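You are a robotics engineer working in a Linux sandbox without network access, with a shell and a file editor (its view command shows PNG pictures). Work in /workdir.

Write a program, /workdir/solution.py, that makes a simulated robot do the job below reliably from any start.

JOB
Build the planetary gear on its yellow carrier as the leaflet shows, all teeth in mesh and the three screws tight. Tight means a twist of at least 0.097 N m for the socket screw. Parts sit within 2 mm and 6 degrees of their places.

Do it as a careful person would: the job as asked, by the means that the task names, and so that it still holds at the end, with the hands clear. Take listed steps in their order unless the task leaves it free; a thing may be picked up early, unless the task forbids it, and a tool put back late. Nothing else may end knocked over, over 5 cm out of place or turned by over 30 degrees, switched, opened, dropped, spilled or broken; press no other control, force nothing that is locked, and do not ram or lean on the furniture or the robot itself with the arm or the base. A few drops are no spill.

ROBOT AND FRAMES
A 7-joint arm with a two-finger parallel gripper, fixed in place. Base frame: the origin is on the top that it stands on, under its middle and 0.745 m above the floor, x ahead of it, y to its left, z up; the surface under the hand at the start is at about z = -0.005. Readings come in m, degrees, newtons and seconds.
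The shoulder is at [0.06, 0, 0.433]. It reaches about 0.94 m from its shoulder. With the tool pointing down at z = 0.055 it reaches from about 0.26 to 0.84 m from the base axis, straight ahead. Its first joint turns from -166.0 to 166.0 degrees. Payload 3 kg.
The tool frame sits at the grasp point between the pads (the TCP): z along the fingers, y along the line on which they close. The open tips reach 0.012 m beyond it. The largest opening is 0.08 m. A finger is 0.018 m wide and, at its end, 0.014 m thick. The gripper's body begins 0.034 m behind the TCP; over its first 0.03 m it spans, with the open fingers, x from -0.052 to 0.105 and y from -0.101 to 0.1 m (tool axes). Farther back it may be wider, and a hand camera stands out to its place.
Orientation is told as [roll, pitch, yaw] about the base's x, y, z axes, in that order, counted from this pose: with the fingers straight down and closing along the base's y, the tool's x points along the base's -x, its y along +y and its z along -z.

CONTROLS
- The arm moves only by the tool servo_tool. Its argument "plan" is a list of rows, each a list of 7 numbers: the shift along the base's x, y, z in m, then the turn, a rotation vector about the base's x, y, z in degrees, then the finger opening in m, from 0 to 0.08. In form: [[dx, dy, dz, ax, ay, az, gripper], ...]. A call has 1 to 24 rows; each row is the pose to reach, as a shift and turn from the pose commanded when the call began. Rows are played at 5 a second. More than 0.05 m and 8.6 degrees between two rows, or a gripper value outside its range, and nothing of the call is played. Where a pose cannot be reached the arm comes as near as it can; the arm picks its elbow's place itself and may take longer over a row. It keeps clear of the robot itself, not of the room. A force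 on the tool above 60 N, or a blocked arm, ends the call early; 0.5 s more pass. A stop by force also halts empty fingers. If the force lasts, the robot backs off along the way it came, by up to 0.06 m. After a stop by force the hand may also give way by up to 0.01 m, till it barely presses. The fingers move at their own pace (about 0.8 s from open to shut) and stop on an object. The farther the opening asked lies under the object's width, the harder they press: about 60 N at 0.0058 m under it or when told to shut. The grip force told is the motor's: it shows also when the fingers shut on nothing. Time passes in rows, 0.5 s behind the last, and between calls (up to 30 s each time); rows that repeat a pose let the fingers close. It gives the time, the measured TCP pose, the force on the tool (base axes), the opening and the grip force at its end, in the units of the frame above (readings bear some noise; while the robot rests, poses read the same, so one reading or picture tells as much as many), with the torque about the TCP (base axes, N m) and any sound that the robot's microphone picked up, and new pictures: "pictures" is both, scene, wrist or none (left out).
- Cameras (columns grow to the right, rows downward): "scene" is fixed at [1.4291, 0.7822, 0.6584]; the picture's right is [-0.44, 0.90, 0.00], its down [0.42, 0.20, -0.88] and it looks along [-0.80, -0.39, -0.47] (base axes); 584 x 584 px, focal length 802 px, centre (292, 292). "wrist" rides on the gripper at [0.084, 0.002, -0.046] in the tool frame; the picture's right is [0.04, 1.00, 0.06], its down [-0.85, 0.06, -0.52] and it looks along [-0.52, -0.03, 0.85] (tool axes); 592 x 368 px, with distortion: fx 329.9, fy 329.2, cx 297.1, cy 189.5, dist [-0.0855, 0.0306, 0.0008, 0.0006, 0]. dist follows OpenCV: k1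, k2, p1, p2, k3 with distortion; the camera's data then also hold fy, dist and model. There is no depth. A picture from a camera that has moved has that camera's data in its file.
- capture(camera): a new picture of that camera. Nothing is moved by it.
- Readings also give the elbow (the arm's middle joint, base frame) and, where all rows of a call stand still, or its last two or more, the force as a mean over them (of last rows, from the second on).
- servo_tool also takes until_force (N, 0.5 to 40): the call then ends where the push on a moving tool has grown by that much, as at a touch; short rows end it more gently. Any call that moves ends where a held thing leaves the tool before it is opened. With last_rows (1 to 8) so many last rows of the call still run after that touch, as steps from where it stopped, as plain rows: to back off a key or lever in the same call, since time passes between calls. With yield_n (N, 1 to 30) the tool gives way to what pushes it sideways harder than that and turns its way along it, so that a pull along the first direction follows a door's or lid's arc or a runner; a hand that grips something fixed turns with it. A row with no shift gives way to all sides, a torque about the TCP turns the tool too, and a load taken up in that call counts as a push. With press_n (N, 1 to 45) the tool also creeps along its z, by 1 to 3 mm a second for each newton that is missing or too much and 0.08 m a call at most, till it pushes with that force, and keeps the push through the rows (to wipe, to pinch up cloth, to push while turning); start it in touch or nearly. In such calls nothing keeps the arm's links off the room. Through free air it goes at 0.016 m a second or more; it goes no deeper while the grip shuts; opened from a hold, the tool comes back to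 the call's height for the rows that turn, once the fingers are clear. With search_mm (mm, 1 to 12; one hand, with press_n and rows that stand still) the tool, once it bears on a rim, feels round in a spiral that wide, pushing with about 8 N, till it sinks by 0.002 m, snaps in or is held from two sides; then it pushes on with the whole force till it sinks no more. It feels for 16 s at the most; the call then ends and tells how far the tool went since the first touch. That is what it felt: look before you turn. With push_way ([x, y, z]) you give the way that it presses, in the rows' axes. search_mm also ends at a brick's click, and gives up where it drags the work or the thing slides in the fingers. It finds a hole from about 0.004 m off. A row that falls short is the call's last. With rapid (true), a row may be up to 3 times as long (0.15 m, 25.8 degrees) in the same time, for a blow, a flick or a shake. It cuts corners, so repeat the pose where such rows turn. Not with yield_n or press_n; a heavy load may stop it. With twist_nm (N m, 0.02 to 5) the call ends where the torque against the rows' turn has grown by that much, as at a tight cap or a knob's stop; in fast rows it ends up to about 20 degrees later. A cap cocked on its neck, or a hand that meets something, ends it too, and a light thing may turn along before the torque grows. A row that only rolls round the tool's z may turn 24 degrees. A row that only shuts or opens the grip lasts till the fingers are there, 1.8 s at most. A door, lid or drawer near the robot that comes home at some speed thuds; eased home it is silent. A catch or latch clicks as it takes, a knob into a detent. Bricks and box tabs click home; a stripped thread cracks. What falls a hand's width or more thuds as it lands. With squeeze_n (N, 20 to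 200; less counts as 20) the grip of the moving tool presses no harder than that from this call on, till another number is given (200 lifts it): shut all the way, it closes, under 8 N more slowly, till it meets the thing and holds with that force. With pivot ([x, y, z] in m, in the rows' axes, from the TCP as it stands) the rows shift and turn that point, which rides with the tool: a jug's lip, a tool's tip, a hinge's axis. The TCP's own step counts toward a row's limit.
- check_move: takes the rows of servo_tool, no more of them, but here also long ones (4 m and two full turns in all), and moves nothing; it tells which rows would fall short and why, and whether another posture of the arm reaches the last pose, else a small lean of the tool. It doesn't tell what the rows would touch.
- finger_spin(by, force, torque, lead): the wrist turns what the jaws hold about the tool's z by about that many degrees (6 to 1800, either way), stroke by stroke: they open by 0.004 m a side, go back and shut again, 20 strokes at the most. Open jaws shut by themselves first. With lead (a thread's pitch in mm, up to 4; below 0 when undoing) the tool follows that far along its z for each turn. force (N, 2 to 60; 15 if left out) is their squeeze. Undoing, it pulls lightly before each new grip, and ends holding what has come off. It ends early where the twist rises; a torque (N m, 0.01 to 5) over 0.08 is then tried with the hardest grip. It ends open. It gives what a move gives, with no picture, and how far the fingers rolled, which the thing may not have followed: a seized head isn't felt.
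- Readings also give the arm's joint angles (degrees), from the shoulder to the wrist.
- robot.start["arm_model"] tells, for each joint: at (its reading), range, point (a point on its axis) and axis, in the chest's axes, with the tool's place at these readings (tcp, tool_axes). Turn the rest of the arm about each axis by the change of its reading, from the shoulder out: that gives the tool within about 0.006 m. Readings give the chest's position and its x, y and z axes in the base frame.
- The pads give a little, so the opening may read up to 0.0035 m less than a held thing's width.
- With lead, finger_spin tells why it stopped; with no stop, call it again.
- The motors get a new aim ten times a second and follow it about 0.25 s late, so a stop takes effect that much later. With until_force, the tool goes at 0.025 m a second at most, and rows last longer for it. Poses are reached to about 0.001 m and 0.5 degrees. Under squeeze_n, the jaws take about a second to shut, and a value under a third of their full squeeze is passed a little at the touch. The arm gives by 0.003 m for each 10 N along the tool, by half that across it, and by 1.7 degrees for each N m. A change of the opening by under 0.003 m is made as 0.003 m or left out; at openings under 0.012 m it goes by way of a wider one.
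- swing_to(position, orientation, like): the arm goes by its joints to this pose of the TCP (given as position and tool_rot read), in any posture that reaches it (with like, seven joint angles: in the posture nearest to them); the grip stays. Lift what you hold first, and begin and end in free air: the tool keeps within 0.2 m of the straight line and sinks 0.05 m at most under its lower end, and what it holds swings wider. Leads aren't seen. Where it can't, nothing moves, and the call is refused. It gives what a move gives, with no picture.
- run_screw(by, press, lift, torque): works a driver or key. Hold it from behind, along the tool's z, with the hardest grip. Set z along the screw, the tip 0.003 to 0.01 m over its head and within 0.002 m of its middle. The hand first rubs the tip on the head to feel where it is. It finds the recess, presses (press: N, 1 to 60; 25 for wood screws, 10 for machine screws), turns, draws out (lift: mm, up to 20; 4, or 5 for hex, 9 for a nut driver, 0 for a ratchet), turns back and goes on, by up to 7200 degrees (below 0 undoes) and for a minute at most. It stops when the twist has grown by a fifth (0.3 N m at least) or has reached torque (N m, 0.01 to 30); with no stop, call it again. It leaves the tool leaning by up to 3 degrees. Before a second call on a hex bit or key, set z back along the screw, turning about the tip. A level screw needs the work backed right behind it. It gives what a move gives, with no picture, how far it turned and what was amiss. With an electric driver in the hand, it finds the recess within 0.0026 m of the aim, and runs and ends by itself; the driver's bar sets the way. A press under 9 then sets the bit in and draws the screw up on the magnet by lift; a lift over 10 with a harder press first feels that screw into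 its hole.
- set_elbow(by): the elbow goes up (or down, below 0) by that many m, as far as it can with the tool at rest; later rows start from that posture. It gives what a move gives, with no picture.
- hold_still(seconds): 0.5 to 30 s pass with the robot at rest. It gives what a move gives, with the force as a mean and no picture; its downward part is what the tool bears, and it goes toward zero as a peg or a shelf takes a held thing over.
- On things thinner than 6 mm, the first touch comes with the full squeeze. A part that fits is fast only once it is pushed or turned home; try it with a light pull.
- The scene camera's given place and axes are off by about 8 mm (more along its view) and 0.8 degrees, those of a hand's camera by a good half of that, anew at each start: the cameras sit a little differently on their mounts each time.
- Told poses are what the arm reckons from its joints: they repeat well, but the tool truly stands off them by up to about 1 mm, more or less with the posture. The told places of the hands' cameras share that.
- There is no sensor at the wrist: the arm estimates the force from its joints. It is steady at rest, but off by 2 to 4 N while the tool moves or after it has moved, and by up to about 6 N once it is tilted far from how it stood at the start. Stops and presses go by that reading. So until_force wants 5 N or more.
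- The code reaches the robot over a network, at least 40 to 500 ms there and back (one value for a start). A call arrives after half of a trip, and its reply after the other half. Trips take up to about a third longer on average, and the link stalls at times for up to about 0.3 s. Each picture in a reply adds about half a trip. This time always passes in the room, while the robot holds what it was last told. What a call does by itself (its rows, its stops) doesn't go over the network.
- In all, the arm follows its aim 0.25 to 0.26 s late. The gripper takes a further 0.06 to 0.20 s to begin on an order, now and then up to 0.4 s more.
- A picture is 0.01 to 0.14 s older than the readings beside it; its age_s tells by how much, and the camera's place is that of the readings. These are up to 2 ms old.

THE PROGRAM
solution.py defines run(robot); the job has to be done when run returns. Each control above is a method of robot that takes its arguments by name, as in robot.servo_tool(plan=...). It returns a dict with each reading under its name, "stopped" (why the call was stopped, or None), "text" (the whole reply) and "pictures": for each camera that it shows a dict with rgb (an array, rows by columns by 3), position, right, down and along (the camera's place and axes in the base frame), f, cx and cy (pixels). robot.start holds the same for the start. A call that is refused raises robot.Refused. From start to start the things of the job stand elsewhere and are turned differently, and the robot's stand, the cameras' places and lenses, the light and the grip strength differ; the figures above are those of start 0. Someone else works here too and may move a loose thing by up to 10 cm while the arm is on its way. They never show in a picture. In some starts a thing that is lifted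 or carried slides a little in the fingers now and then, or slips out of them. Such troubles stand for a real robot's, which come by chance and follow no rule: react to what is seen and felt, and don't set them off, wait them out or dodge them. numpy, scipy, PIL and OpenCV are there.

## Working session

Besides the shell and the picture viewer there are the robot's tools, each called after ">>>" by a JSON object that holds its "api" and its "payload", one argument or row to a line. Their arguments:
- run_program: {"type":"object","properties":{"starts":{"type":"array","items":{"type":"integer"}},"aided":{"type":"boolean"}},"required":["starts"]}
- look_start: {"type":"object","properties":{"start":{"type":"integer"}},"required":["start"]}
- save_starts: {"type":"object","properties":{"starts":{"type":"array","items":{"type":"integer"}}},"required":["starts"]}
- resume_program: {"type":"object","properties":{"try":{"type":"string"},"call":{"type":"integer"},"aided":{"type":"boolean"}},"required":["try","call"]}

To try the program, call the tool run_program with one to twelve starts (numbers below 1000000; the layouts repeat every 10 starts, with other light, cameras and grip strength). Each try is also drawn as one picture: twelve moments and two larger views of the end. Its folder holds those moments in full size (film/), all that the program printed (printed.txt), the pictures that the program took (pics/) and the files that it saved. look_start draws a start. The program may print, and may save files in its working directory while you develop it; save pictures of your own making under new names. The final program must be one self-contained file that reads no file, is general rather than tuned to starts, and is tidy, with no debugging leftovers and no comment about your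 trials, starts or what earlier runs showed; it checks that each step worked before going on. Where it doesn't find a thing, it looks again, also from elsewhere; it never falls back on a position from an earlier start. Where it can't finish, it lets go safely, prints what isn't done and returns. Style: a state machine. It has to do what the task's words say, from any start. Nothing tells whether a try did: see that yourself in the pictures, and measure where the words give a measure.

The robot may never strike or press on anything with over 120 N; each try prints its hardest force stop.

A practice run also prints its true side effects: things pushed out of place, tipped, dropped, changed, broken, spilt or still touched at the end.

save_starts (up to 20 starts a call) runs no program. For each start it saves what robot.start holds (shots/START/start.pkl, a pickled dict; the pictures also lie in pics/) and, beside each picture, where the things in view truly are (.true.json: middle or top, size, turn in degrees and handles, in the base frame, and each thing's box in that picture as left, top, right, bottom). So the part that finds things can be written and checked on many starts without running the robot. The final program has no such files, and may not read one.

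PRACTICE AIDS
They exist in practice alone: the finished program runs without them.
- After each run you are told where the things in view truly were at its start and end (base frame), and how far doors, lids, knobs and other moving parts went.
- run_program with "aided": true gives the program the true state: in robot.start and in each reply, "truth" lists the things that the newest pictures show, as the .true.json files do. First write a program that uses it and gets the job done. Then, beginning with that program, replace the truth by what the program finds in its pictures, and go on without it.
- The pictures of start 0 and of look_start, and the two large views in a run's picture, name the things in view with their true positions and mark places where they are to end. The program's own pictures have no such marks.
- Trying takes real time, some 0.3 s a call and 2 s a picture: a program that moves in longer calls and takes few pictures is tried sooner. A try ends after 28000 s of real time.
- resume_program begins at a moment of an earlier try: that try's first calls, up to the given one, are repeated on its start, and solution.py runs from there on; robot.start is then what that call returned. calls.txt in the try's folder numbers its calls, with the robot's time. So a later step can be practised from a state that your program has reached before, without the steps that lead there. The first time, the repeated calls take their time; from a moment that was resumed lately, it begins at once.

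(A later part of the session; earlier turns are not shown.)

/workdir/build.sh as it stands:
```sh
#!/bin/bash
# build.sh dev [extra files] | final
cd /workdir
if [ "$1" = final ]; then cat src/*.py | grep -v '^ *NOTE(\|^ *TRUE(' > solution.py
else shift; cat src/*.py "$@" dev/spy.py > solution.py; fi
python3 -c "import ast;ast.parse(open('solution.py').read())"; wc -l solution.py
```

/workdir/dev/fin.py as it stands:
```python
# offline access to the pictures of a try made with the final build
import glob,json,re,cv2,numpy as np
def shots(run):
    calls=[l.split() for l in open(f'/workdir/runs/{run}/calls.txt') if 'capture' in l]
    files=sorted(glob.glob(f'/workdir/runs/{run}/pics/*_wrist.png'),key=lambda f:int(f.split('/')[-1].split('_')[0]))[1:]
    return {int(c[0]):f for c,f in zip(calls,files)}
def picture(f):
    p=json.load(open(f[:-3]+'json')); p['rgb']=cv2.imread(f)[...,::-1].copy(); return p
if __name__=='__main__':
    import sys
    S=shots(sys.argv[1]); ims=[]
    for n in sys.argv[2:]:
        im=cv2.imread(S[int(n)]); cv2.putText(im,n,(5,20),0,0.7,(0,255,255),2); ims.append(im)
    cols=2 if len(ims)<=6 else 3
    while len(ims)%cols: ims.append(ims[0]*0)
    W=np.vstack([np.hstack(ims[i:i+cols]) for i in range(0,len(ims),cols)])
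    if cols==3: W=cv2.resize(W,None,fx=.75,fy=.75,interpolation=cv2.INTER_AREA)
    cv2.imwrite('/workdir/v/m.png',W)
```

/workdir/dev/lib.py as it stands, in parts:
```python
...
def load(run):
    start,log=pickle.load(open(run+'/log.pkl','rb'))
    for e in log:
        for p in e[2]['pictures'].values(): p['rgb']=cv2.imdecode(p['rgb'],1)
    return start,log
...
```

```bash
cd /workdir && cat dev/mkres2.py; cat dev/off.py; python3 - <<'E'
import pickle
A=pickle.load(open('/workdir/dev/res2.pkl','rb'))
for k,v in A.items(): print(k,v[0]['carrier'],v[0]['cmd'],v[2])
E
```

```text
from o11 import *
out={}
for run,call,kind,turn in (('060_start102',566,SUN,None),('060_start103',921,SCREW,-41),('060_start108',707,KEEPER,None),('060_start109',994,SCREW,-3)):
    j,K,view,pose=setup(run,kind); b=j.bench
    if kind is SCREW:
        top,key=pickle.load(open(f'../runs/{run}/scr.pkl','rb')); b.key=[Post(*key[0]),Box(*key[1])]; b.loose=[Part(SCREW,top+UP*MM,b.unit)]
        b.fitted+=[(SCREW,0),(SCREW,1)]; b.carrier.turn=turn; b.carrier.centre[:2]={'103':(.534,.084),'109':(.423,.392)}[run[-3:]]
    j.done=set(b.fitted); lib.TAG['job']=j; j.arm.pose=pose(call)
    p=j.arm.pose; p[3]=poses_at(p[:3],[p[3]],[0])[0,3]
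    out[run]=(lib._state(),j.robot.start,'choose_part' if kind is SCREW else 'find_carrier_again'); print(p)
pickle.dump(out,open('res2.pkl','wb'))
# rebuilds a Job from the pictures of a final-build try
from lib import *
import fin
def rebuild(run):
    n=run.split('start')[1]; start=pickle.load(open(f'/workdir/shots/{n}/start.pkl','rb'))
    class R: Refused=Exception
    R.start=start
    j=Job(R()); b=j.bench; S=fin.shots(run); K=sorted(S)
    def pose(k):
        v=View(fin.picture(S[k])); T=v.axes@j.body.lens_axes.T
        return pose_of(v.place-T@j.body.lens,Rotation.from_matrix(T@TOOL_DOWN))
    def view(k,width=.08):
        v=View(fin.picture(S[k])); b.correct(v); p=pose(k)
        for side in (1,-1): v.blank(finger_points(width,side,1.5)@tool_axes(p).T+p[:3])
        return v
    f=f'/workdir/runs/{run}/cal.pkl'
    if not os.path.exists(f):
        v=view(K[0])
        b.carrier=next(x for x in (find_bolt_circle(v,Carrier(c),.03) for _,c in spot_carrier(v)) if x)[0]
        vs=[view(k) for k in K[7:15]]
        b.mount,b.carrier=calibrate(vs,b.carrier); b.cast=colour_cast(vs,b.carrier)
        L=find_leaflet([view(k) for k in K[:7]],b.carrier); c=b.carrier
        pickle.dump((b.mount,(c.centre,c.turn,c.scale),b.cast,(L.centre,L.half,L.axes)),open(f,'wb'))
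    b.mount,c,b.cast,L=pickle.load(open(f,'rb')); b.carrier=Carrier(*c); b.leaflet=Box(*L)
    return j,K,view,pose
060_start102 (array([0.30675402, 0.43069376, 0.01143319]), np.float64(-29.425788545868592), np.float64(1.0345245435978847)) [3.40842293e-01 4.25780725e-01 2.47504845e-01 2.97778337e+01
 3.03571524e+01 1.86661351e-02] find_carrier_again
060_start103 (array([0.534     , 0.084     , 0.01422398]), -41, np.float64(0.9307393209492326)) [ 0.55506928  0.10868469  0.06732697 35.32330256  0.08103664  0.17433226] choose_part
060_start108 (array([0.47477938, 0.09942441, 0.01119148]), np.float64(19.91233420508125), np.float64(0.9623887378163248)) [ 0.50911721  0.14944424  0.2361898  74.835622   40.07335539  0.14893213] find_carrier_again
060_start109 (array([0.423     , 0.392     , 0.01626315]), -3, np.float64(0.9348160370089323)) [ 4.25041396e-01  4.23568034e-01  6.85637655e-02  7.28465048e+01
 -1.63738278e-01 -1.46429288e-01] choose_part
```

```bash
cd /workdir && cat src/d_carrier.py
```

```text
# ---------------------------------------------------------------------------- the carrier

@dataclass
class Carrier:
    centre: np.ndarray  # the middle of its face
    turn: float = 0.0  # the bearing of the first pin
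    scale: float = 1.0

    @property
    def bench(self):
        return self.centre[2] - CARRIER_HEIGHT * self.scale

    def holes(self):
        return self.centre + heading(self.turn + 15 + 30 * np.arange(12)) * BOLT_CIRCLE * self.scale

    def pins(self):
        """The feet of the three pins."""
        return self.centre + heading(self.turn + 120 * np.arange(3)) * PIN_CIRCLE * self.scale


def spot_carrier(view):
    """Places where a yellow rim runs round a grey face, as (score, point)."""
    plan = Plan(view, np.array([0.25, 0.0, BENCH_GUESS + CARRIER_HEIGHT]), 0.75, 4 * MM)
    yellow = yellowness(plan.colours)
    face = np.maximum(plan.around(yellow, 53 * MM, 24), plan.around(yellow, 45 * MM, 24))
    scores = [share(plan.around(yellow, BOLT_CIRCLE * scale, 24) - face, 0.35) for scale in (0.93, 1.0, 1.07)]
    return plan.peaks(cv2.GaussianBlur(np.max(scores, axis=0), (0, 0), 0.7), 0.5, 0.08, 3)


def find_bolt_circle(view, guess, reach):
    """The carrier as one picture shows it, with the numbers and places of its bolt holes."""
    plan = Plan(view, guess.centre, CARRIER_RADIUS + reach, 0.8 * MM)
    red = plan.colours[..., 0]
    depth = np.min(plan.around(red, 4.6 * MM * guess.scale, 8), axis=0) - cv2.GaussianBlur(red, (0, 0), 1.5)
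    yellow = np.median(plan.around(yellowness(plan.colours), 4.6 * MM * guess.scale, 8), axis=0)
    spots = np.array([point for _, point in plan.peaks(depth * (yellow > 0.3), 0.15, 5 * MM, 50)])
    best, support = None, 3
    for first in spots:
        for second in spots[np.abs(apart(spots, first) / (36.2 * MM * guess.scale) - 1) < 0.16]:
            chord = second - first
            centre = first + chord / 2 + np.cross(UP, chord) / (2 * np.tan(np.radians(15)))
            turn = guess.turn + wrap(bearing(first - centre) - 15 - guess.turn, 30)
            carrier = Carrier(centre, turn, apart(first, centre) / BOLT_CIRCLE)
            miss = apart(carrier.holes()[:, None], spots).min(axis=1)
            count = np.clip(1 - (miss / (6 * MM)) ** 2, 0, 1).sum()
            if count > support:
                best, support = carrier, count
    if best is None:
        return None
    numbers, places = [], []
    for number, hole in enumerate(best.holes()):
        spot = spots[apart(spots, hole).argmin()]
        rim = trace_circle(view, spot, BOLT_HOLE * best.scale, 2 * MM, (1, 0.5, 0), 24)
        if apart(spot, hole) < 5 * MM and len(rim) >= 20:
            place, radius, scatter = fit_circle(rim, spot, BOLT_HOLE)
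            if abs(radius - BOLT_HOLE * best.scale) < 0.7 * MM and scatter < 0.25 * MM:
                numbers.append(number)
                places.append(place)
    return (best, np.array(numbers), np.array(places)) if len(numbers) >= 4 else None


def locate_carrier(view, carrier, reach):
    """The carrier's place as the arm reckons it in the posture of this view."""
    found = find_bolt_circle(view, carrier, reach)
    if found is None:
        return None
    rough, numbers, places = found

    def misses(values):
        holes = Carrier(values[:3], values[3], carrier.scale).holes()[numbers]
        off = (view.to_height(places, values[2]) - holes)[:, :2]
        return np.append(off, 0.3 * (values[2] - carrier.centre[2])) / MM

    fit = least_squares(misses, [*rough.centre, rough.turn], loss="soft_l1", f_scale=0.15, x_scale="jac")
    if np.median(np.abs(fit.fun)) > 0.3 or abs(fit.x[2] - carrier.centre[2]) > 3 * MM:
        return None
    return Carrier(fit.x[:3], fit.x[3], carrier.scale)


def calibrate(views, guess):
    """Solves for the camera's mount and for the carrier from views of the bolt holes."""
    sightings = []
    for view in views:
        found = find_bolt_circle(view, guess, 0.04)
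        if found:
            guess = found[0]
            sightings.append((view, found[1], view.pixels(found[2])))
    if len(sightings) < 5:
        raise Trouble("the carrier's bolt holes are not seen")

    def misses(values):
        holes = Carrier(values[:3], *values[3:5]).holes()
        off = [values[5:8] / 0.01, values[8:] / 0.02]
        for view, numbers, pixels in sightings:
            view.remount(values[5:])
            off.append((view.pixels(holes[numbers]) - pixels).ravel())
        return np.concatenate(off)

    start = np.concatenate([guess.centre, [guess.turn, guess.scale], np.zeros(6)])
    fit = least_squares(misses, start, loss="soft_l1", f_scale=0.7, x_scale="jac")
    if np.percentile(np.abs(fit.fun), 95) > 1.8:
        raise Trouble("the views of the carrier do not agree")
    for view in views:
        view.remount(fit.x[5:])
    return fit.x[5:], with_pins_seen(views, Carrier(fit.x[:3], *fit.x[3:5]))


def with_pins_seen(views, carrier, covered=False):
    """The carrier turned by whole bolt holes to where the pins' dark holes or the keeper's blue arms show."""

    def evidence(choice):
        tops = choice.pins() + UP * PIN_HEIGHT * choice.scale
        rims = tops + spokes(8)[:, None] * (8 if covered else 4.5) * MM * choice.scale
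        if covered:
            return np.mean([share(view.colours(rims) @ COOL, 0.6) for view in views])
        return np.mean([share((view.colours(rims) - view.colours(tops))[..., 1], 0.6) for view in views])

    return max((replace(carrier, turn=carrier.turn + step) for step in (0, 30, -30, -60)), key=evidence)


def turn_between(before, after, carrier, axis):
    """How far the gears on the carrier have turned about an upright axis from one picture to another."""
    level = carrier.centre + UP * RING.height * MM * carrier.scale
    points = Plan(before, level, CARRIER_RADIUS, MM).points
    points = points[apart(points, level) < RING.radius * MM * carrier.scale]
    angles, scatters = np.arange(-HARD_STROKE - 5, 5, 0.5), []
    for angle in angles:
        change = after.colours(swung(points, angle, axis)) - before.colours(points)
        scatters.append(np.nanmean(np.abs(change - np.nanmedian(change))))
    return angles[np.argmin(scatters)]


def colour_cast(views, carrier):
    """The camera's tint, read off the carrier's grey face."""
    face = carrier.centre + spokes(36) * 55 * MM * carrier.scale
    colours = np.concatenate([view.colours(face) + view.cast for view in views])
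    unclipped = colours[colours.max(axis=1) <= np.nanpercentile(colours.max(axis=1), 30)]
    return np.median(unclipped - unclipped.mean(axis=1, keepdims=True), axis=0)
```

>>> {"api": "resume_program", "payload": {
  "try": "060_start108",
  "call": 707
}}

```text
start 108: the program ran to its end; ended at 1459 s after 223 calls; force stops 0; side effects: none; picture: runs/064_start108/film.png
truly, at the start (base frame, m): thrust washer middle [0.485, -0.094, 0.01], turned 48.0 degrees; thrust washer middle [0.436, -0.063, 0.01], turned 45.0 degrees; thrust washer middle [0.386, -0.031, 0.01], turned 57.0 degrees; needle bearing middle [0.457, -0.158, 0.01], turned 86.0 degrees; needle bearing middle [0.395, -0.108, 0.01], turned 130.0 degrees; needle bearing middle [0.34, -0.073, 0.01], turned -56.0 degrees; planet gear middle [0.422, -0.192, 0.01], turned -141.0 degrees; planet gear middle [0.371, -0.152, 0.01], turned -101.0 degrees; planet gear middle [0.329, -0.119, 0.01], turned 103.0 degrees; spacer collar middle [0.392, -0.241, 0.012], turned 58.0 degrees; spacer collar middle [0.342, -0.209, 0.012], turned -15.0 degrees; spacer collar middle [0.292, -0.178, 0.012], turned 58.0 degrees; thrust button middle [0.293, 0.041, -0.004], turned 55.0 degrees; sun gear middle [0.248, 0.112, 0.022], turned 17.0 degrees; ring gear middle [0.638, 0.198, 0.003], turned 49.0 degrees; keeper plate middle [0.414, 0.253, 0.002], turned 52.0 degrees
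truly, at the end (base frame, m): planet gear middle [0.506, 0.109, 0.025], turned -127.0 degrees; planet gear middle [0.451, 0.121, 0.025], turned -77.0 degrees; planet gear middle [0.47, 0.067, 0.025], turned 56.0 degrees; spacer collar middle [0.506, 0.11, 0.038], turned 17.0 degrees; spacer collar middle [0.45, 0.12, 0.038], turned -29.0 degrees; spacer collar middle [0.469, 0.067, 0.038], turned 40.0 degrees; sun gear middle [0.474, 0.1, 0.045], turned 14.0 degrees; ring gear middle [0.475, 0.099, 0.023], turned -4.0 degrees; keeper plate middle [0.473, 0.091, 0.053], turned 170.0 degrees; socket screw middle [0.667, 0.446, 0.01], turned 13.0 degrees; planet carrier middle [0.475, 0.099, 0.019], turned 50.0 degrees; gear parts board middle [0.389, -0.136, 0.001], turned 58.0 degrees; leaflet middle [0.288, 0.396, 0.123], turned 54.0 degrees; hex key middle [0.617, 0.472, 0.052], turned 62.0 degrees; key block middle [0.669, 0.445, 0.016], turned 62.0 degrees
Not done, because the keeper plate cannot be gripped as it is needed: 3 x socket screw not tight
```

```bash
cd /workdir; grep -v "stock \| key \|elbow\|row 1'\|would fall" runs/064_start108/notes.txt | cut -c1-190 | head -80
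```

```text
4 carrier 0.13 0 (array([ 0.6306, -0.1597, 0.2529]), -0.186)
29 ===== keeper plate 0
29 plan 0.9696 Hold(pitch=0, twist=0, pinch=0.0) [ 0.3692 0.2468 0.0145 120. 0. 0. ]
35 measure keeper plate [0.3683 0.2473 0.0117] moved [-0.834 0.5844 -1.414] alike 1.0 support 0.85 111.2 0.75 FLIPPED
35 replan 20.71 Hold(pitch=0, twist=180, pinch=0.0) [ 0.3969 0.2429 0.0112 171.2 0. 0. ]
41 measure keeper plate [0.3687 0.2476 0.0122] moved [0.3342 0.3001 0.4694] alike 0.89 support 0.86 111.2 0.88 FLIPPED
41 replan 20.51 Hold(pitch=0, twist=180, pinch=0.0) [ 0.3972 0.2432 0.0117 171.2 0. 0. ]
47 grasped 24.11 [ 0.408 0.0677 0.2398 -0.1 0. 0.1 ]
51 rest 1.635 [ 0.6552 0.1744 0.0128 126. 0. 0.1 ]
59 TROUBLE the keeper plate cannot be gripped as it is needed
65 carrier 0.13 0 (array([-0.2796, -0.2203, 0.7983]), -0.0442)
89 ===== keeper plate 0
89 plan 1.614 Hold(pitch=-12, twist=15, pinch=0.0) [ 0.6381 0.196 0.016 135. -12. 0. ]
95 measure keeper plate [0.6382 0.1983 0.0118] moved [ 1.781 0.5262 -1.286] alike 0.88 support 0.94 66.4 0.74 FLIPPED
95 replan 12.45 Hold(pitch=56, twist=0, pinch=0.0) [ 0.6584 0.1709 0.0131 -53.6 56. 0. ]
114 swing [ -4.4 20.9 20.7 101.8 3.5 64.5 -121.3] [-5.285 33.18 6.052 87.78 39.5 96.82 45.38] True 0.03 0.03
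121 measure keeper plate [0.6383 0.1987 0.0122] moved [0.171 0.3394 0.412 ] alike 1.0 support 1.0 66.4 1.03 FLIPPED
121 replan 11.69 Hold(pitch=56, twist=0, pinch=0.0) [ 0.6585 0.1712 0.0135 -53.6 56. 0. ]
127 grasped 23.9 [-0.0487 0.1602 0.3119 -0.0516 -0.0996 -0.1682]
131 rest 6.715 [ 0.6377 0.1983 0.0675 132. -59.1 -0.1682]
147 swing [ -9.1 50. 8. 60. 36.6 107.3 50.9] [ -0.3671 36.95 6.421 82.87 41.16 100 -133.8] True 0.03 0.03
156 TROUBLE the keeper plate cannot be gripped as it is needed
162 carrier 0.13 0 (array([-0.0449, 0.2033, 0.1343]), 0.0679)
187 ===== keeper plate 0
187 plan 1.613 Hold(pitch=-12, twist=15, pinch=0.0) [ 0.6518 0.2087 0.016 135. -12. 0. ]
193 measure keeper plate [0.6513 0.2101 0.014 ] moved [ 1.252 -0.3703 0.9034] alike 1.0 support 1.0 77.0 1.09 
193 replan 1.715 Hold(pitch=-12, twist=45, pinch=0.0) [ 0.6527 0.208 0.0169 122. -12. 0. ]
199 grasped 32.42 [-0.16 0.1885 -0.1384 0.1624 -0.0002 0.2934]
201 fitting 0.5194 [ 0.4776 0.0995 0.067 184.8 -12. 0. ] 0.0
204 carrier 0.02 0 (array([ 0.3153, -0.0324, 0.182 ]), -0.1742)
209 inserted True [ 0.556 0.1066 0.597 -0.2763 0.1 0.0001]
214 carrier 0.02 0 (array([ 0.2718, -0.1264, -0.1154]), 0.1358)
219 seat [0.0771]
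223 cpu 45 260
```

View /workdir/runs/064_start108/film.png

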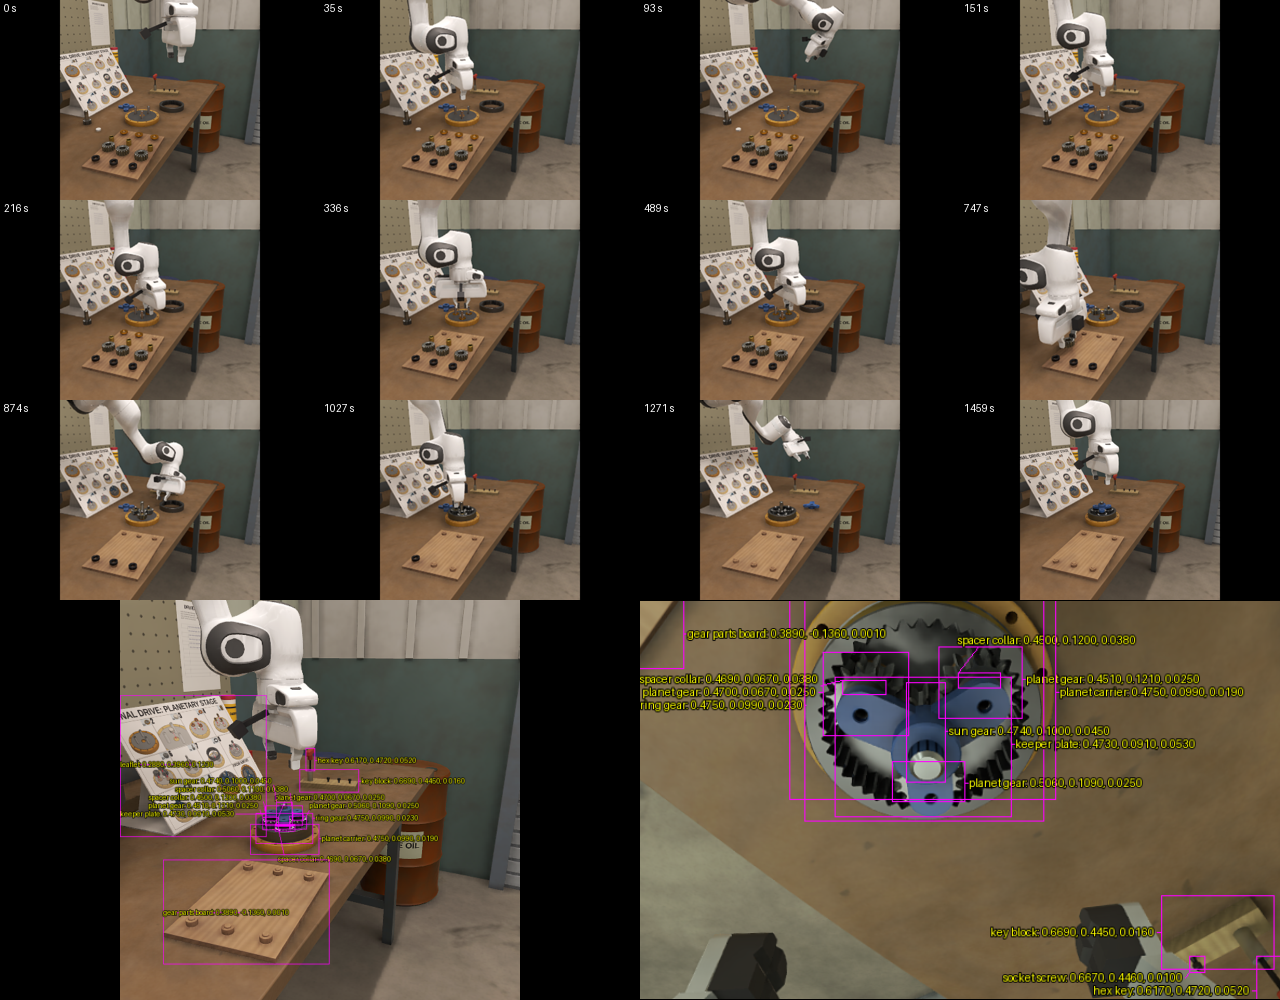

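```bash
cd /workdir && rm -rf dev/src_v6 && cp -r src dev/src_v6 && ./build.sh final && python3 dev/unused.py; awk 'length>120' solution.py | wc -l; grep -n "NOTE\|TRUE\|open(\|pickle" solution.py | head
```

```text
1984 solution.py
unused def run 1974
0
1727:    def set_in_the_open(self):
```

>>> {"api": "run_program", "payload": {
  "starts": [110,111,112,113,114,115,116,117,118,119]
}}

```text
start 110: the program ran to its end; ended at 1920 s after 998 calls; force stops 1, the hardest at 60 N; side effects: none; picture: runs/065_start110/film.png
truly, at the start (base frame, m): thrust washer middle [0.55, 0.44, 0.015], turned 28.0 degrees; thrust washer middle [0.554, 0.387, 0.015], turned -168.0 degrees; thrust washer middle [0.56, 0.334, 0.015], turned 165.0 degrees; needle bearing middle [0.615, 0.455, 0.014], turned 150.0 degrees; needle bearing middle [0.617, 0.409, 0.014], turned 81.0 degrees; needle bearing middle [0.624, 0.326, 0.014], turned -177.0 degrees; planet gear middle [0.661, 0.455, 0.014], turned -62.0 degrees; planet gear middle [0.68, 0.4, 0.014], turned -21.0 degrees; planet gear middle [0.667, 0.339, 0.014], turned 128.0 degrees; spacer collar middle [0.736, 0.46, 0.017], turned -174.0 degrees; spacer collar middle [0.742, 0.407, 0.017], turned -89.0 degrees; spacer collar middle [0.747, 0.353, 0.017], turned 156.0 degrees; thrust button middle [0.577, 0.197, -0.001], turned -170.0 degrees; sun gear middle [0.663, 0.203, 0.028], turned 165.0 degrees; ring gear middle [0.216, 0.34, 0.008], turned -161.0 degrees; keeper plate middle [0.225, 0.187, 0.007], turned -178.0 degrees
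truly, at the end (base frame, m): planet gear middle [0.449, 0.223, 0.031], turned -69.0 degrees; planet gear middle [0.401, 0.262, 0.031], turned -69.0 degrees; planet gear middle [0.458, 0.284, 0.031], turned 123.0 degrees; spacer collar middle [0.401, 0.261, 0.046], turned 123.0 degrees; spacer collar middle [0.458, 0.284, 0.046], turned 34.0 degrees; spacer collar middle [0.449, 0.223, 0.046], turned 153.0 degrees; sun gear middle [0.436, 0.256, 0.053], turned 171.0 degrees; ring gear middle [0.436, 0.256, 0.029], turned -176.0 degrees; keeper plate middle [0.439, 0.248, 0.062], turned -159.0 degrees; socket screw middle [0.449, 0.222, 0.055], turned -107.0 degrees; socket screw middle [0.458, 0.284, 0.055], turned -95.0 degrees; socket screw middle [0.401, 0.261, 0.055], turned -98.0 degrees; planet carrier middle [0.436, 0.256, 0.025], turned -159.0 degrees; leaflet middle [0.445, -0.02, 0.121], turned 159.0 degrees; gear parts board middle [0.649, 0.397, 0.005], turned -174.0 degrees; hex key middle [0.037, 0.293, 0.061], turned -159.0 degrees

start 111: the program ran to its end; ended at 2526 s after 1465 calls; force stops 0; side effects: none; picture: runs/065_start111/film.png
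truly, at the start (base frame, m): thrust washer middle [0.051, -0.421, 0.017], turned 143.0 degrees; thrust washer middle [0.092, -0.377, 0.017], turned 112.0 degrees; thrust washer middle [0.134, -0.335, 0.017], turned -43.0 degrees; needle bearing middle [0.015, -0.362, 0.016], turned -164.0 degrees; needle bearing middle [0.036, -0.321, 0.016], turned 141.0 degrees; needle bearing middle [0.075, -0.297, 0.016], turned 110.0 degrees; planet gear middle [-0.025, -0.342, 0.016], turned -81.0 degrees; planet gear middle [0.003, -0.29, 0.016], turned 54.0 degrees; planet gear middle [0.052, -0.25, 0.016], turned -155.0 degrees; spacer collar middle [-0.085, -0.289, 0.019], turned -44.0 degrees; spacer collar middle [-0.043, -0.246, 0.019], turned -169.0 degrees; spacer collar middle [-0.001, -0.203, 0.019], turned -44.0 degrees; thrust button middle [0.242, -0.279, 0.0], turned -68.0 degrees; sun gear middle [0.153, -0.153, 0.028], turned 4.0 degrees; ring gear middle [0.378, -0.633, 0.008], turned -56.0 degrees; keeper plate middle [0.435, -0.439, 0.007], turned -46.0 degrees
truly, at the end (base frame, m): planet gear middle [0.282, -0.415, 0.031], turned -101.0 degrees; planet gear middle [0.224, -0.429, 0.031], turned 68.0 degrees; planet gear middle [0.265, -0.472, 0.031], turned -149.0 degrees; spacer collar middle [0.224, -0.429, 0.046], turned -67.0 degrees; spacer collar middle [0.282, -0.414, 0.046], turned 55.0 degrees; spacer collar middle [0.266, -0.472, 0.046], turned -42.0 degrees; sun gear middle [0.257, -0.439, 0.053], turned 15.0 degrees; ring gear middle [0.257, -0.439, 0.029], turned 31.0 degrees; keeper plate middle [0.263, -0.432, 0.062], turned -46.0 degrees; socket screw middle [0.265, -0.472, 0.054], turned -173.0 degrees; socket screw middle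 [0.282, -0.414, 0.054], turned -51.0 degrees; socket screw middle [0.223, -0.429, 0.054], turned -1.0 degrees; planet carrier middle [0.257, -0.439, 0.025], turned -46.0 degrees; hex key middle [0.539, -0.608, 0.06], turned -30.0 degrees; gear parts board middle [0.025, -0.312, 0.007], turned -44.0 degrees; leaflet middle [0.54, -0.265, 0.137], turned -48.0 degrees

start 112: the program ran to its end; ended at 2169 s after 1166 calls; force stops 1, the hardest at 60 N; side effects: none; picture: runs/065_start112/film.png
truly, at the start (base frame, m): thrust washer middle [0.429, 0.231, 0.01], turned 89.0 degrees; thrust washer middle [0.371, 0.233, 0.01], turned -104.0 degrees; thrust washer middle [0.313, 0.233, 0.01], turned 67.0 degrees; needle bearing middle [0.422, 0.153, 0.01], turned -175.0 degrees; needle bearing middle [0.39, 0.176, 0.01], turned 172.0 degrees; needle bearing middle [0.305, 0.166, 0.01], turned 38.0 degrees; planet gear middle [0.436, 0.105, 0.01], turned -90.0 degrees; planet gear middle [0.368, 0.109, 0.01], turned -102.0 degrees; planet gear middle [0.31, 0.111, 0.01], turned -135.0 degrees; spacer collar middle [0.423, 0.046, 0.012], turned 88.0 degrees; spacer collar middle [0.366, 0.048, 0.012], turned 150.0 degrees; spacer collar middle [0.309, 0.05, 0.012], turned -11.0 degrees; thrust button middle [0.232, 0.253, -0.005], turned 111.0 degrees; sun gear middle [0.207, 0.13, 0.023], turned 44.0 degrees; ring gear middle [0.399, 0.577, 0.003], turned 93.0 degrees; keeper plate middle [0.225, 0.595, 0.002], turned 68.0 degrees
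truly, at the end (base frame, m): planet gear middle [0.336, 0.414, 0.026], turned -77.0 degrees; planet gear middle [0.305, 0.466, 0.026], turned -100.0 degrees; planet gear middle [0.275, 0.414, 0.026], turned -150.0 degrees; spacer collar middle [0.337, 0.414, 0.041], turned 71.0 degrees; spacer collar middle [0.306, 0.466, 0.041], turned 138.0 degrees; spacer collar middle [0.276, 0.414, 0.041], turned 31.0 degrees; sun gear middle [0.305, 0.431, 0.048], turned 59.0 degrees; ring gear middle [0.305, 0.432, 0.024], turned 26.0 degrees; keeper plate middle [0.298, 0.427, 0.057], turned 121.0 degrees; socket screw middle [0.306, 0.466, 0.049], turned 109.0 degrees; socket screw middle [0.336, 0.414, 0.049], turned -172.0 degrees; socket screw middle [0.276, 0.413, 0.049], turned -169.0 degrees; planet carrier middle [0.306, 0.431, 0.02], turned 121.0 degrees; leaflet middle [0.012, 0.504, 0.116], turned 97.0 degrees; gear parts board middle [0.369, 0.14, 0.001], turned 88.0 degrees; hex key middle [0.296, 0.764, 0.055], turned 84.0 degrees

start 113: the program ran to its end; ended at 1982 s after 961 calls; force stops 1, the hardest at 60 N; side effects: none; picture: runs/065_start113/film.png
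truly, at the start (base frame, m): thrust washer middle [0.36, -0.05, 0.017], turned -4.0 degrees; thrust washer middle [0.368, 0.003, 0.017], turned -12.0 degrees; thrust washer middle [0.375, 0.057, 0.017], turned 1.0 degrees; needle bearing middle [0.291, -0.022, 0.015], turned 55.0 degrees; needle bearing middle [0.292, 0.023, 0.015], turned -69.0 degrees; needle bearing middle [0.3, 0.067, 0.015], turned 163.0 degrees; planet gear middle [0.231, -0.032, 0.015], turned -164.0 degrees; planet gear middle [0.239, 0.022, 0.015], turned 3.0 degrees; planet gear middle [0.261, 0.082, 0.015], turned -157.0 degrees; spacer collar middle [0.166, -0.023, 0.018], turned -8.0 degrees; spacer collar middle [0.174, 0.031, 0.018], turned -64.0 degrees; spacer collar middle [0.181, 0.084, 0.018], turned -8.0 degrees; thrust button middle [0.347, 0.152, 0.0], turned 32.0 degrees; sun gear middle [0.235, 0.204, 0.025], turned -5.0 degrees; ring gear middle [0.715, 0.057, 0.007], turned 6.0 degrees; keeper plate middle [0.716, 0.2, 0.006], turned -9.0 degrees
truly, at the end (base frame, m): planet gear middle [0.49, 0.067, 0.028], turned -146.0 degrees; planet gear middle [0.532, 0.103, 0.028], turned 24.0 degrees; planet gear middle [0.541, 0.049, 0.028], turned -146.0 degrees; spacer collar middle [0.49, 0.067, 0.041], turned -117.0 degrees; spacer collar middle [0.532, 0.103, 0.041], turned -47.0 degrees; spacer collar middle [0.542, 0.049, 0.041], turned -33.0 degrees; sun gear middle [0.521, 0.073, 0.047], turned -18.0 degrees; ring gear middle [0.521, 0.074, 0.026], turned 32.0 degrees; keeper plate middle [0.524, 0.081, 0.055], turned -20.0 degrees; socket screw middle [0.541, 0.049, 0.049], turned 146.0 degrees; socket screw middle [0.531, 0.103, 0.049], turned -152.0 degrees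; socket screw middle [0.49, 0.068, 0.049], turned -89.0 degrees; planet carrier middle [0.521, 0.073, 0.022], turned -20.0 degrees; gear parts board middle [0.271, 0.017, 0.007], turned -8.0 degrees; leaflet middle [0.379, 0.406, 0.135], turned 20.0 degrees; hex key middle [0.887, 0.225, 0.054], turned 1.0 degrees

start 114: the program ran to its end; ended at 2219 s after 1032 calls; force stops 1, the hardest at 60 N; side effects: none; picture: runs/065_start114/film.png
truly, at the start (base frame, m): thrust washer middle [0.434, 0.045, 0.015], turned -127.0 degrees; thrust washer middle [0.392, 0.08, 0.015], turned 46.0 degrees; thrust washer middle [0.351, 0.114, 0.015], turned 81.0 degrees; needle bearing middle [0.402, 0.018, 0.014], turned 70.0 degrees; needle bearing middle [0.364, 0.021, 0.014], turned 128.0 degrees; needle bearing middle [0.311, 0.086, 0.014], turned -155.0 degrees; planet gear middle [0.363, -0.037, 0.014], turned -116.0 degrees; planet gear middle [0.325, 0.002, 0.014], turned 134.0 degrees; planet gear middle [0.275, 0.022, 0.014], turned 133.0 degrees; spacer collar middle [0.321, -0.093, 0.017], turned -57.0 degrees; spacer collar middle [0.279, -0.059, 0.017], turned 51.0 degrees; spacer collar middle [0.237, -0.025, 0.017], turned 51.0 degrees; thrust button middle [0.298, 0.263, -0.001], turned 58.0 degrees; sun gear middle [0.374, 0.208, 0.025], turned 26.0 degrees; ring gear middle [0.715, 0.386, 0.007], turned 54.0 degrees; keeper plate middle [0.599, 0.468, 0.006], turned 68.0 degrees
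truly, at the end (base frame, m): planet gear middle [0.489, 0.321, 0.028], turned -148.0 degrees; planet gear middle [0.444, 0.352, 0.028], turned 138.0 degrees; planet gear middle [0.439, 0.298, 0.028], turned 166.0 degrees; spacer collar middle [0.489, 0.321, 0.041], turned -10.0 degrees; spacer collar middle [0.444, 0.353, 0.041], turned -15.0 degrees; spacer collar middle [0.439, 0.298, 0.041], turned 50.0 degrees; sun gear middle [0.457, 0.324, 0.047], turned 25.0 degrees; ring gear middle [0.458, 0.324, 0.026], turned 77.0 degrees; keeper plate middle [0.454, 0.331, 0.056], turned 25.0 degrees; socket screw middle [0.439, 0.298, 0.049], turned 148.0 degrees; socket screw middle [0.443, 0.353, 0.049], turned -143.0 degrees; socket screw middle [0.489, 0.321, 0.049], turned -144.0 degrees; planet carrier middle [0.457, 0.324, 0.022], turned 25.0 degrees; leaflet middle [0.298, 0.502, 0.118], turned 47.0 degrees; gear parts board middle [0.336, 0.01, 0.006], turned 51.0 degrees; hex key middle [0.588, 0.613, 0.054], turned 59.0 degrees

start 115: the program ran to its end; ended at 2133 s after 994 calls; force stops 0; side effects: none; picture: runs/065_start115/film.png
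truly, at the start (base frame, m): thrust washer middle [0.397, -0.219, 0.013], turned -9.0 degrees; thrust washer middle [0.398, -0.16, 0.013], turned -166.0 degrees; thrust washer middle [0.399, -0.1, 0.013], turned 173.0 degrees; needle bearing middle [0.35, -0.21, 0.012], turned -30.0 degrees; needle bearing middle [0.338, -0.173, 0.012], turned -38.0 degrees; needle bearing middle [0.333, -0.126, 0.012], turned 160.0 degrees; planet gear middle [0.269, -0.229, 0.012], turned -52.0 degrees; planet gear middle [0.287, -0.151, 0.012], turned -112.0 degrees; planet gear middle [0.275, -0.09, 0.012], turned -83.0 degrees; spacer collar middle [0.2, -0.216, 0.015], turned -1.0 degrees; spacer collar middle [0.201, -0.157, 0.015], turned 168.0 degrees; spacer collar middle [0.201, -0.097, 0.015], turned -174.0 degrees; thrust button middle [0.351, -0.029, -0.002], turned 12.0 degrees; sun gear middle [0.239, -0.004, 0.024], turned -13.0 degrees; ring gear middle [0.744, -0.183, 0.006], turned -8.0 degrees; keeper plate middle [0.739, -0.014, 0.005], turned -36.0 degrees
truly, at the end (base frame, m): planet gear middle [0.601, -0.071, 0.027], turned -80.0 degrees; planet gear middle [0.547, -0.059, 0.027], turned -100.0 degrees; planet gear middle [0.564, -0.111, 0.027], turned -150.0 degrees; spacer collar middle [0.602, -0.07, 0.04], turned -49.0 degrees; spacer collar middle [0.547, -0.058, 0.04], turned -175.0 degrees; spacer collar middle [0.563, -0.111, 0.04], turned 132.0 degrees; sun gear middle [0.571, -0.08, 0.047], turned -13.0 degrees; ring gear middle [0.571, -0.081, 0.025], turned -46.0 degrees; keeper plate middle [0.579, -0.078, 0.055], turned -73.0 degrees; socket screw middle [0.601, -0.07, 0.049], turned -179.0 degrees; socket screw middle [0.547,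 -0.058, 0.049], turned -26.0 degrees; socket screw middle [0.564, -0.111, 0.049], turned 42.0 degrees; planet carrier middle [0.571, -0.08, 0.021], turned 47.0 degrees; gear parts board middle [0.299, -0.158, 0.004], turned -1.0 degrees; leaflet middle [0.433, 0.197, 0.122], turned 14.0 degrees; hex key middle [0.902, -0.001, 0.054], turned -13.0 degrees

start 116: the program ran to its end; ended at 2082 s after 1055 calls; force stops 2, the hardest at 60 N; side effects: none; picture: runs/065_start116/film.png
truly, at the start (base frame, m): thrust washer middle [0.411, -0.13, 0.014], turned -149.0 degrees; thrust washer middle [0.37, -0.082, 0.014], turned 47.0 degrees; thrust washer middle [0.329, -0.035, 0.014], turned -156.0 degrees; needle bearing middle [0.379, -0.173, 0.012], turned -171.0 degrees; needle bearing middle [0.335, -0.142, 0.012], turned -140.0 degrees; needle bearing middle [0.271, -0.057, 0.012], turned -137.0 degrees; planet gear middle [0.32, -0.218, 0.012], turned -59.0 degrees; planet gear middle [0.27, -0.163, 0.012], turned 165.0 degrees; planet gear middle [0.235, -0.108, 0.012], turned -11.0 degrees; spacer collar middle [0.272, -0.252, 0.016], turned 41.0 degrees; spacer collar middle [0.231, -0.204, 0.016], turned 80.0 degrees; spacer collar middle [0.19, -0.157, 0.016], turned 41.0 degrees; thrust button middle [0.283, 0.06, -0.002], turned 36.0 degrees; sun gear middle [0.428, -0.032, 0.023], turned 40.0 degrees; ring gear middle [0.722, 0.158, 0.005], turned 18.0 degrees; keeper plate middle [0.558, 0.316, 0.004], turned 45.0 degrees
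truly, at the end (base frame, m): planet gear middle [0.566, 0.113, 0.026], turned -87.0 degrees; planet gear middle [0.528, 0.154, 0.026], turned 128.0 degrees; planet gear middle [0.512, 0.101, 0.026], turned 7.0 degrees; spacer collar middle [0.566, 0.114, 0.039], turned 12.0 degrees; spacer collar middle [0.529, 0.154, 0.039], turned 57.0 degrees; spacer collar middle [0.512, 0.101, 0.039], turned 36.0 degrees; sun gear middle [0.535, 0.123, 0.046], turned 42.0 degrees; ring gear middle [0.535, 0.123, 0.024], turned 39.0 degrees; keeper plate middle [0.534, 0.131, 0.054], turned 13.0 degrees; socket screw middle [0.566, 0.113, 0.047], turned -165.0 degrees; socket screw middle [0.528, 0.154, 0.047], turned 149.0 degrees; socket screw middle [0.512, 0.101, 0.047], turned -144.0 degrees; planet carrier middle [0.535, 0.123, 0.02], turned 13.0 degrees; leaflet middle [0.367, 0.39, 0.131], turned 44.0 degrees; gear parts board middle [0.301, -0.143, 0.004], turned 41.0 degrees; hex key middle [0.712, 0.402, 0.052], turned 49.0 degrees

start 117: the program ran to its end; ended at 1905 s after 961 calls; force stops 0; side effects: none; picture: runs/065_start117/film.png
truly, at the start (base frame, m): thrust washer middle [0.536, 0.384, 0.013], turned -21.0 degrees; thrust washer middle [0.543, 0.323, 0.013], turned -3.0 degrees; thrust washer middle [0.551, 0.261, 0.013], turned -155.0 degrees; needle bearing middle [0.596, 0.372, 0.012], turned 162.0 degrees; needle bearing middle [0.603, 0.342, 0.012], turned -102.0 degrees; needle bearing middle [0.6, 0.282, 0.012], turned -35.0 degrees; planet gear middle [0.659, 0.399, 0.012], turned -38.0 degrees; planet gear middle [0.667, 0.338, 0.012], turned -55.0 degrees; planet gear middle [0.657, 0.265, 0.012],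 turned 85.0 degrees; spacer collar middle [0.721, 0.407, 0.015], turned -173.0 degrees; spacer collar middle [0.729, 0.345, 0.015], turned -173.0 degrees; spacer collar middle [0.736, 0.284, 0.015], turned -173.0 degrees; thrust button middle [0.507, 0.174, -0.003], turned -161.0 degrees; sun gear middle [0.643, 0.175, 0.025], turned 175.0 degrees; ring gear middle [0.158, 0.294, 0.005], turned 149.0 degrees; keeper plate middle [0.181, 0.149, 0.004], turned -165.0 degrees
truly, at the end (base frame, m): planet gear middle [0.347, 0.303, 0.028], turned -47.0 degrees; planet gear middle [0.29, 0.282, 0.028], turned -99.0 degrees; planet gear middle [0.336, 0.244, 0.028], turned 99.0 degrees; spacer collar middle [0.346, 0.303, 0.043], turned 177.0 degrees; spacer collar middle [0.335, 0.243, 0.043], turned -171.0 degrees; sun gear middle [0.323, 0.275, 0.05], turned 171.0 degrees; ring gear middle [0.325, 0.277, 0.026], turned 130.0 degrees; keeper plate middle [0.326, 0.268, 0.059], turned -161.0 degrees; socket screw middle [0.335, 0.243, 0.051], turned -85.0 degrees; socket screw middle [0.346, 0.302, 0.051], turned -170.0 degrees; socket screw middle [0.289, 0.282, 0.051], turned -173.0 degrees; planet carrier middle [0.323, 0.276, 0.022], turned -161.0 degrees; hex key middle [0.008, 0.244, 0.057], turned -175.0 degrees; key block middle [0.003, 0.306, 0.019], turned -175.0 degrees; leaflet middle [0.444, -0.051, 0.129], turned 175.0 degrees; gear parts board middle [0.636, 0.334, 0.003], turned -173.0 degrees

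start 118: the program ran to its end; ended at 1966 s after 955 calls; force stops 0; side effects: none; picture: runs/065_start118/film.png
truly, at the start (base frame, m): thrust washer middle [0.485, -0.094, 0.01], turned 48.0 degrees; thrust washer middle [0.436, -0.063, 0.01], turned 45.0 degrees; thrust washer middle [0.386, -0.031, 0.01], turned 57.0 degrees; needle bearing middle [0.457, -0.158, 0.01], turned 86.0 degrees; needle bearing middle [0.395, -0.108, 0.01], turned 130.0 degrees; needle bearing middle [0.34, -0.073, 0.01], turned -56.0 degrees; planet gear middle [0.422, -0.192, 0.01], turned -141.0 degrees; planet gear middle [0.371, -0.152, 0.01], turned -101.0 degrees; planet gear middle [0.329, -0.119, 0.01], turned 103.0 degrees; spacer collar middle [0.392, -0.241, 0.012], turned 58.0 degrees; spacer collar middle [0.342, -0.209, 0.012], turned -15.0 degrees; spacer collar middle [0.292, -0.178, 0.012], turned 58.0 degrees; thrust button middle [0.293, 0.041, -0.004], turned 55.0 degrees; sun gear middle [0.248, 0.112, 0.022], turned 17.0 degrees; ring gear middle [0.638, 0.198, 0.003], turned 49.0 degrees; keeper plate middle [0.414, 0.253, 0.002], turned 52.0 degrees
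truly, at the end (base frame, m): thrust washer middle [0.451, 0.121, 0.013], turned 38.0 degrees; planet gear middle [0.506, 0.111, 0.025], turned -121.0 degrees; planet gear middle [0.451, 0.121, 0.025], turned -72.0 degrees; planet gear middle [0.472, 0.068, 0.025], turned 84.0 degrees; spacer collar middle [0.507, 0.112, 0.038], turned 20.0 degrees; spacer collar middle [0.451, 0.121, 0.038], turned -20.0 degrees; spacer collar middle [0.471, 0.068, 0.038], turned 38.0 degrees; sun gear middle [0.475, 0.1, 0.045], turned 12.0 degrees; ring gear middle [0.475, 0.101, 0.023], turned -1.0 degrees; keeper plate middle [0.469, 0.106, 0.053], turned 51.0 degrees; socket screw middle [0.45, 0.121, 0.046], turned 136.0 degrees; socket screw middle [0.506, 0.112, 0.046], turned 84.0 degrees; socket screw middle [0.471, 0.068, 0.046], turned -139.0 degrees; planet carrier middle [0.476, 0.1, 0.019], turned 51.0 degrees; gear parts board middle [0.389, -0.136, 0.001], turned 58.0 degrees; leaflet middle [0.289, 0.395, 0.123], turned 54.0 degrees

start 119: the program ran to its end; ended at 1966 s after 1027 calls; force stops 0; side effects: none; picture: runs/065_start119/film.png
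truly, at the start (base frame, m): thrust washer middle [0.391, 0.188, 0.019], turned 53.0 degrees; thrust washer middle [0.347, 0.226, 0.019], turned -128.0 degrees; thrust washer middle [0.304, 0.263, 0.019], turned -113.0 degrees; needle bearing middle [0.358, 0.126, 0.017], turned -151.0 degrees; needle bearing middle [0.314, 0.18, 0.017], turned 115.0 degrees; needle bearing middle [0.263, 0.19, 0.017], turned -139.0 degrees; planet gear middle [0.319, 0.1, 0.017], turned 149.0 degrees; planet gear middle [0.264, 0.127, 0.017], turned 11.0 degrees; planet gear middle [0.22, 0.164, 0.017], turned 36.0 degrees; spacer collar middle [0.266, 0.04, 0.021], turned 50.0 degrees; spacer collar middle [0.222, 0.077, 0.021], turned 50.0 degrees; spacer collar middle [0.178, 0.114, 0.021], turned 50.0 degrees; thrust button middle [0.191, 0.317, 0.001], turned 28.0 degrees; sun gear middle [0.124, 0.286, 0.027], turned 24.0 degrees; ring gear middle [0.627, 0.433, 0.009], turned 57.0 degrees; keeper plate middle [0.481, 0.575, 0.008], turned 74.0 degrees
truly, at the end (base frame, m): planet gear middle [0.451, 0.374, 0.03], turned 137.0 degrees; planet gear middle [0.426, 0.422, 0.03], turned -7.0 degrees; planet gear middle [0.397, 0.376, 0.03], turned 37.0 degrees; spacer collar middle [0.451, 0.373, 0.043], turned 12.0 degrees; spacer collar middle [0.426, 0.422, 0.043], turned 108.0 degrees; spacer collar middle [0.396, 0.375, 0.043], turned -144.0 degrees; sun gear middle [0.425, 0.389, 0.049], turned 28.0 degrees; ring gear middle [0.424, 0.391, 0.028], turned 67.0 degrees; keeper plate middle [0.418, 0.386, 0.057], turned 118.0 degrees; socket screw middle [0.396, 0.375, 0.051], turned 104.0 degrees; socket screw middle [0.426, 0.422, 0.051], turned 175.0 degrees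; socket screw middle [0.451, 0.373, 0.051], turned 113.0 degrees; planet carrier middle [0.424, 0.39, 0.024], turned -2.0 degrees; gear parts board middle [0.285, 0.151, 0.009], turned 50.0 degrees; leaflet middle [0.157, 0.574, 0.129], turned 38.0 degrees; hex key middle [0.594, 0.635, 0.056], turned 54.0 degrees
```

```bash
cd /workdir && python3 - <<'E'
import cv2,numpy as np,glob
ims=[]
for s in range(110,120):
    print(s, repr(open(f'runs/065_start{s}/printed.txt').read()[:200]), sorted(__import__('os').listdir(f'runs/065_start{s}/film'))[-3:])
    fs=sorted(glob.glob(f'runs/065_start{s}/pics/*_wrist.png'),key=lambda f:int(f.split('/')[-1].split('_')[0]))
    im=cv2.imread(fs[-1]); cv2.putText(im,str(s),(5,25),0,0.9,(0,255,255),2); ims.append(im[:,56:536])
ims+= [ims[0]*0]*2
cv2.imwrite('v/m.png',cv2.resize(np.vstack([np.hstack(ims[i:i+4]) for i in range(0,12,4)]),None,fx=.8,fy=.8,interpolation=cv2.INTER_AREA))
E
```

```text
110 '' ['09_1388s.png', '10_1626s.png', '11_1920s.png']
111 '' ['09_1665s.png', '10_2056s.png', '11_2526s.png']
112 '' ['09_1435s.png', '10_1771s.png', '11_2169s.png']
113 '' ['09_1307s.png', '10_1616s.png', '11_1982s.png']
114 '' ['09_1464s.png', '10_1814s.png', '11_2219s.png']
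115 '' ['09_1437s.png', '10_1774s.png', '11_2133s.png']
116 '' ['09_1423s.png', '10_1754s.png', '11_2082s.png']
117 '' ['09_1273s.png', '10_1576s.png', '11_1905s.png']
118 '' ['09_1359s.png', '10_1675s.png', '11_1966s.png']
119 '' ['09_1358s.png', '10_1672s.png', '11_1966s.png']
```

View /workdir/v/m.png

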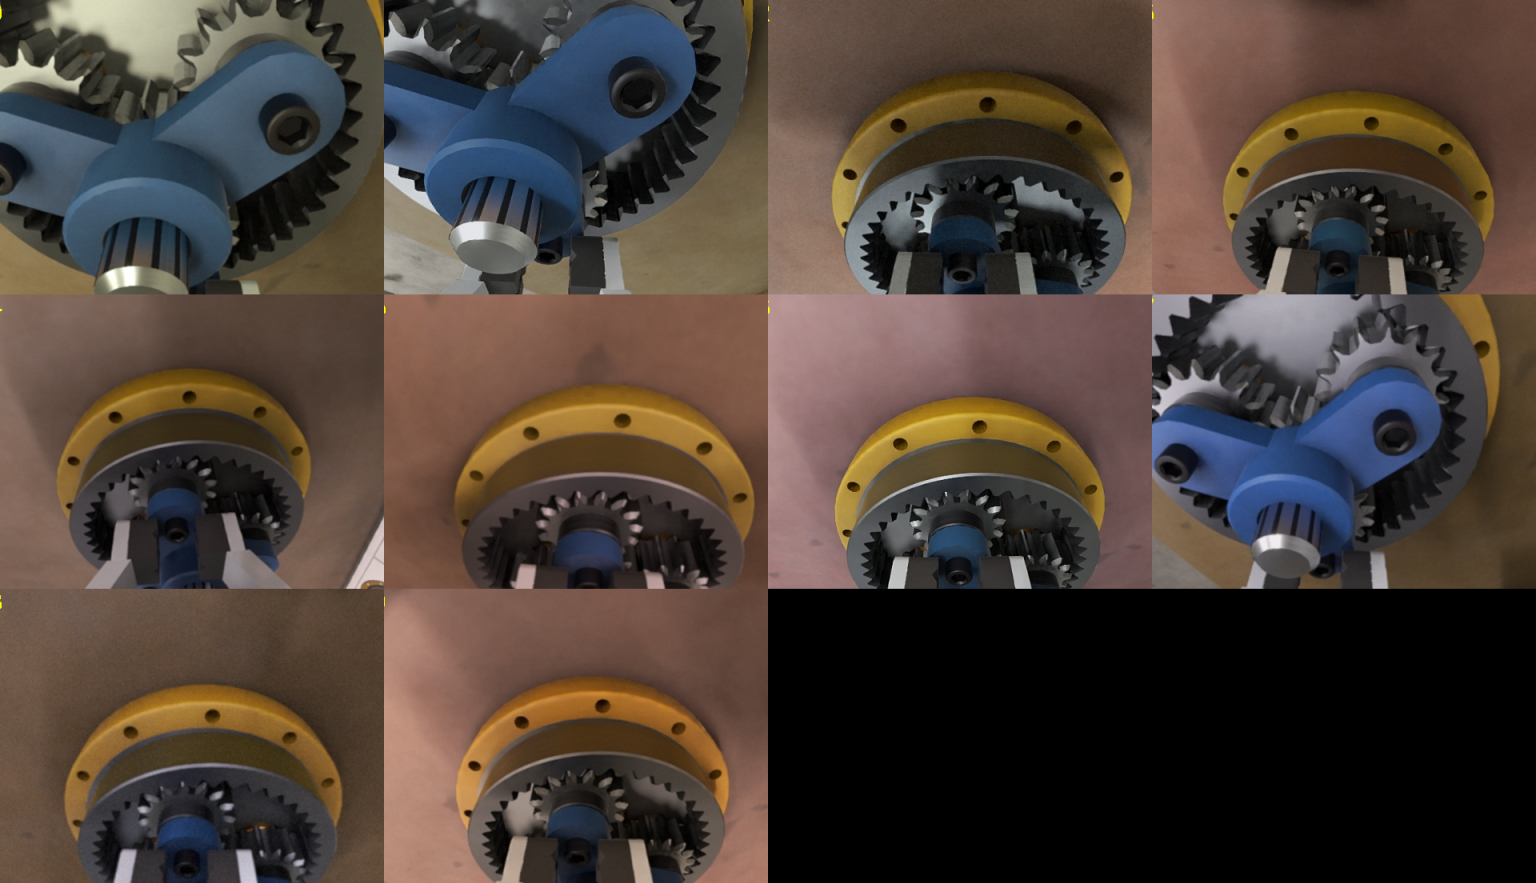

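>>> {"api": "save_starts", "payload": {
  "starts": [110,111,112,113,114,115,116,117,118,119]
}}

```text
shots/110: start.pkl, pics/000_scene.true.json, pics/000_wrist.true.json
shots/111: start.pkl, pics/000_scene.true.json, pics/000_wrist.true.json
shots/112: start.pkl, pics/000_scene.true.json, pics/000_wrist.true.json
shots/113: start.pkl, pics/000_scene.true.json, pics/000_wrist.true.json
shots/114: start.pkl, pics/000_scene.true.json, pics/000_wrist.true.json
shots/115: start.pkl, pics/000_scene.true.json, pics/000_wrist.true.json
shots/116: start.pkl, pics/000_scene.true.json, pics/000_wrist.true.json
shots/117: start.pkl, pics/000_scene.true.json, pics/000_wrist.true.json
shots/118: start.pkl, pics/000_scene.true.json, pics/000_wrist.true.json
shots/119: start.pkl, pics/000_scene.true.json, pics/000_wrist.true.json
```

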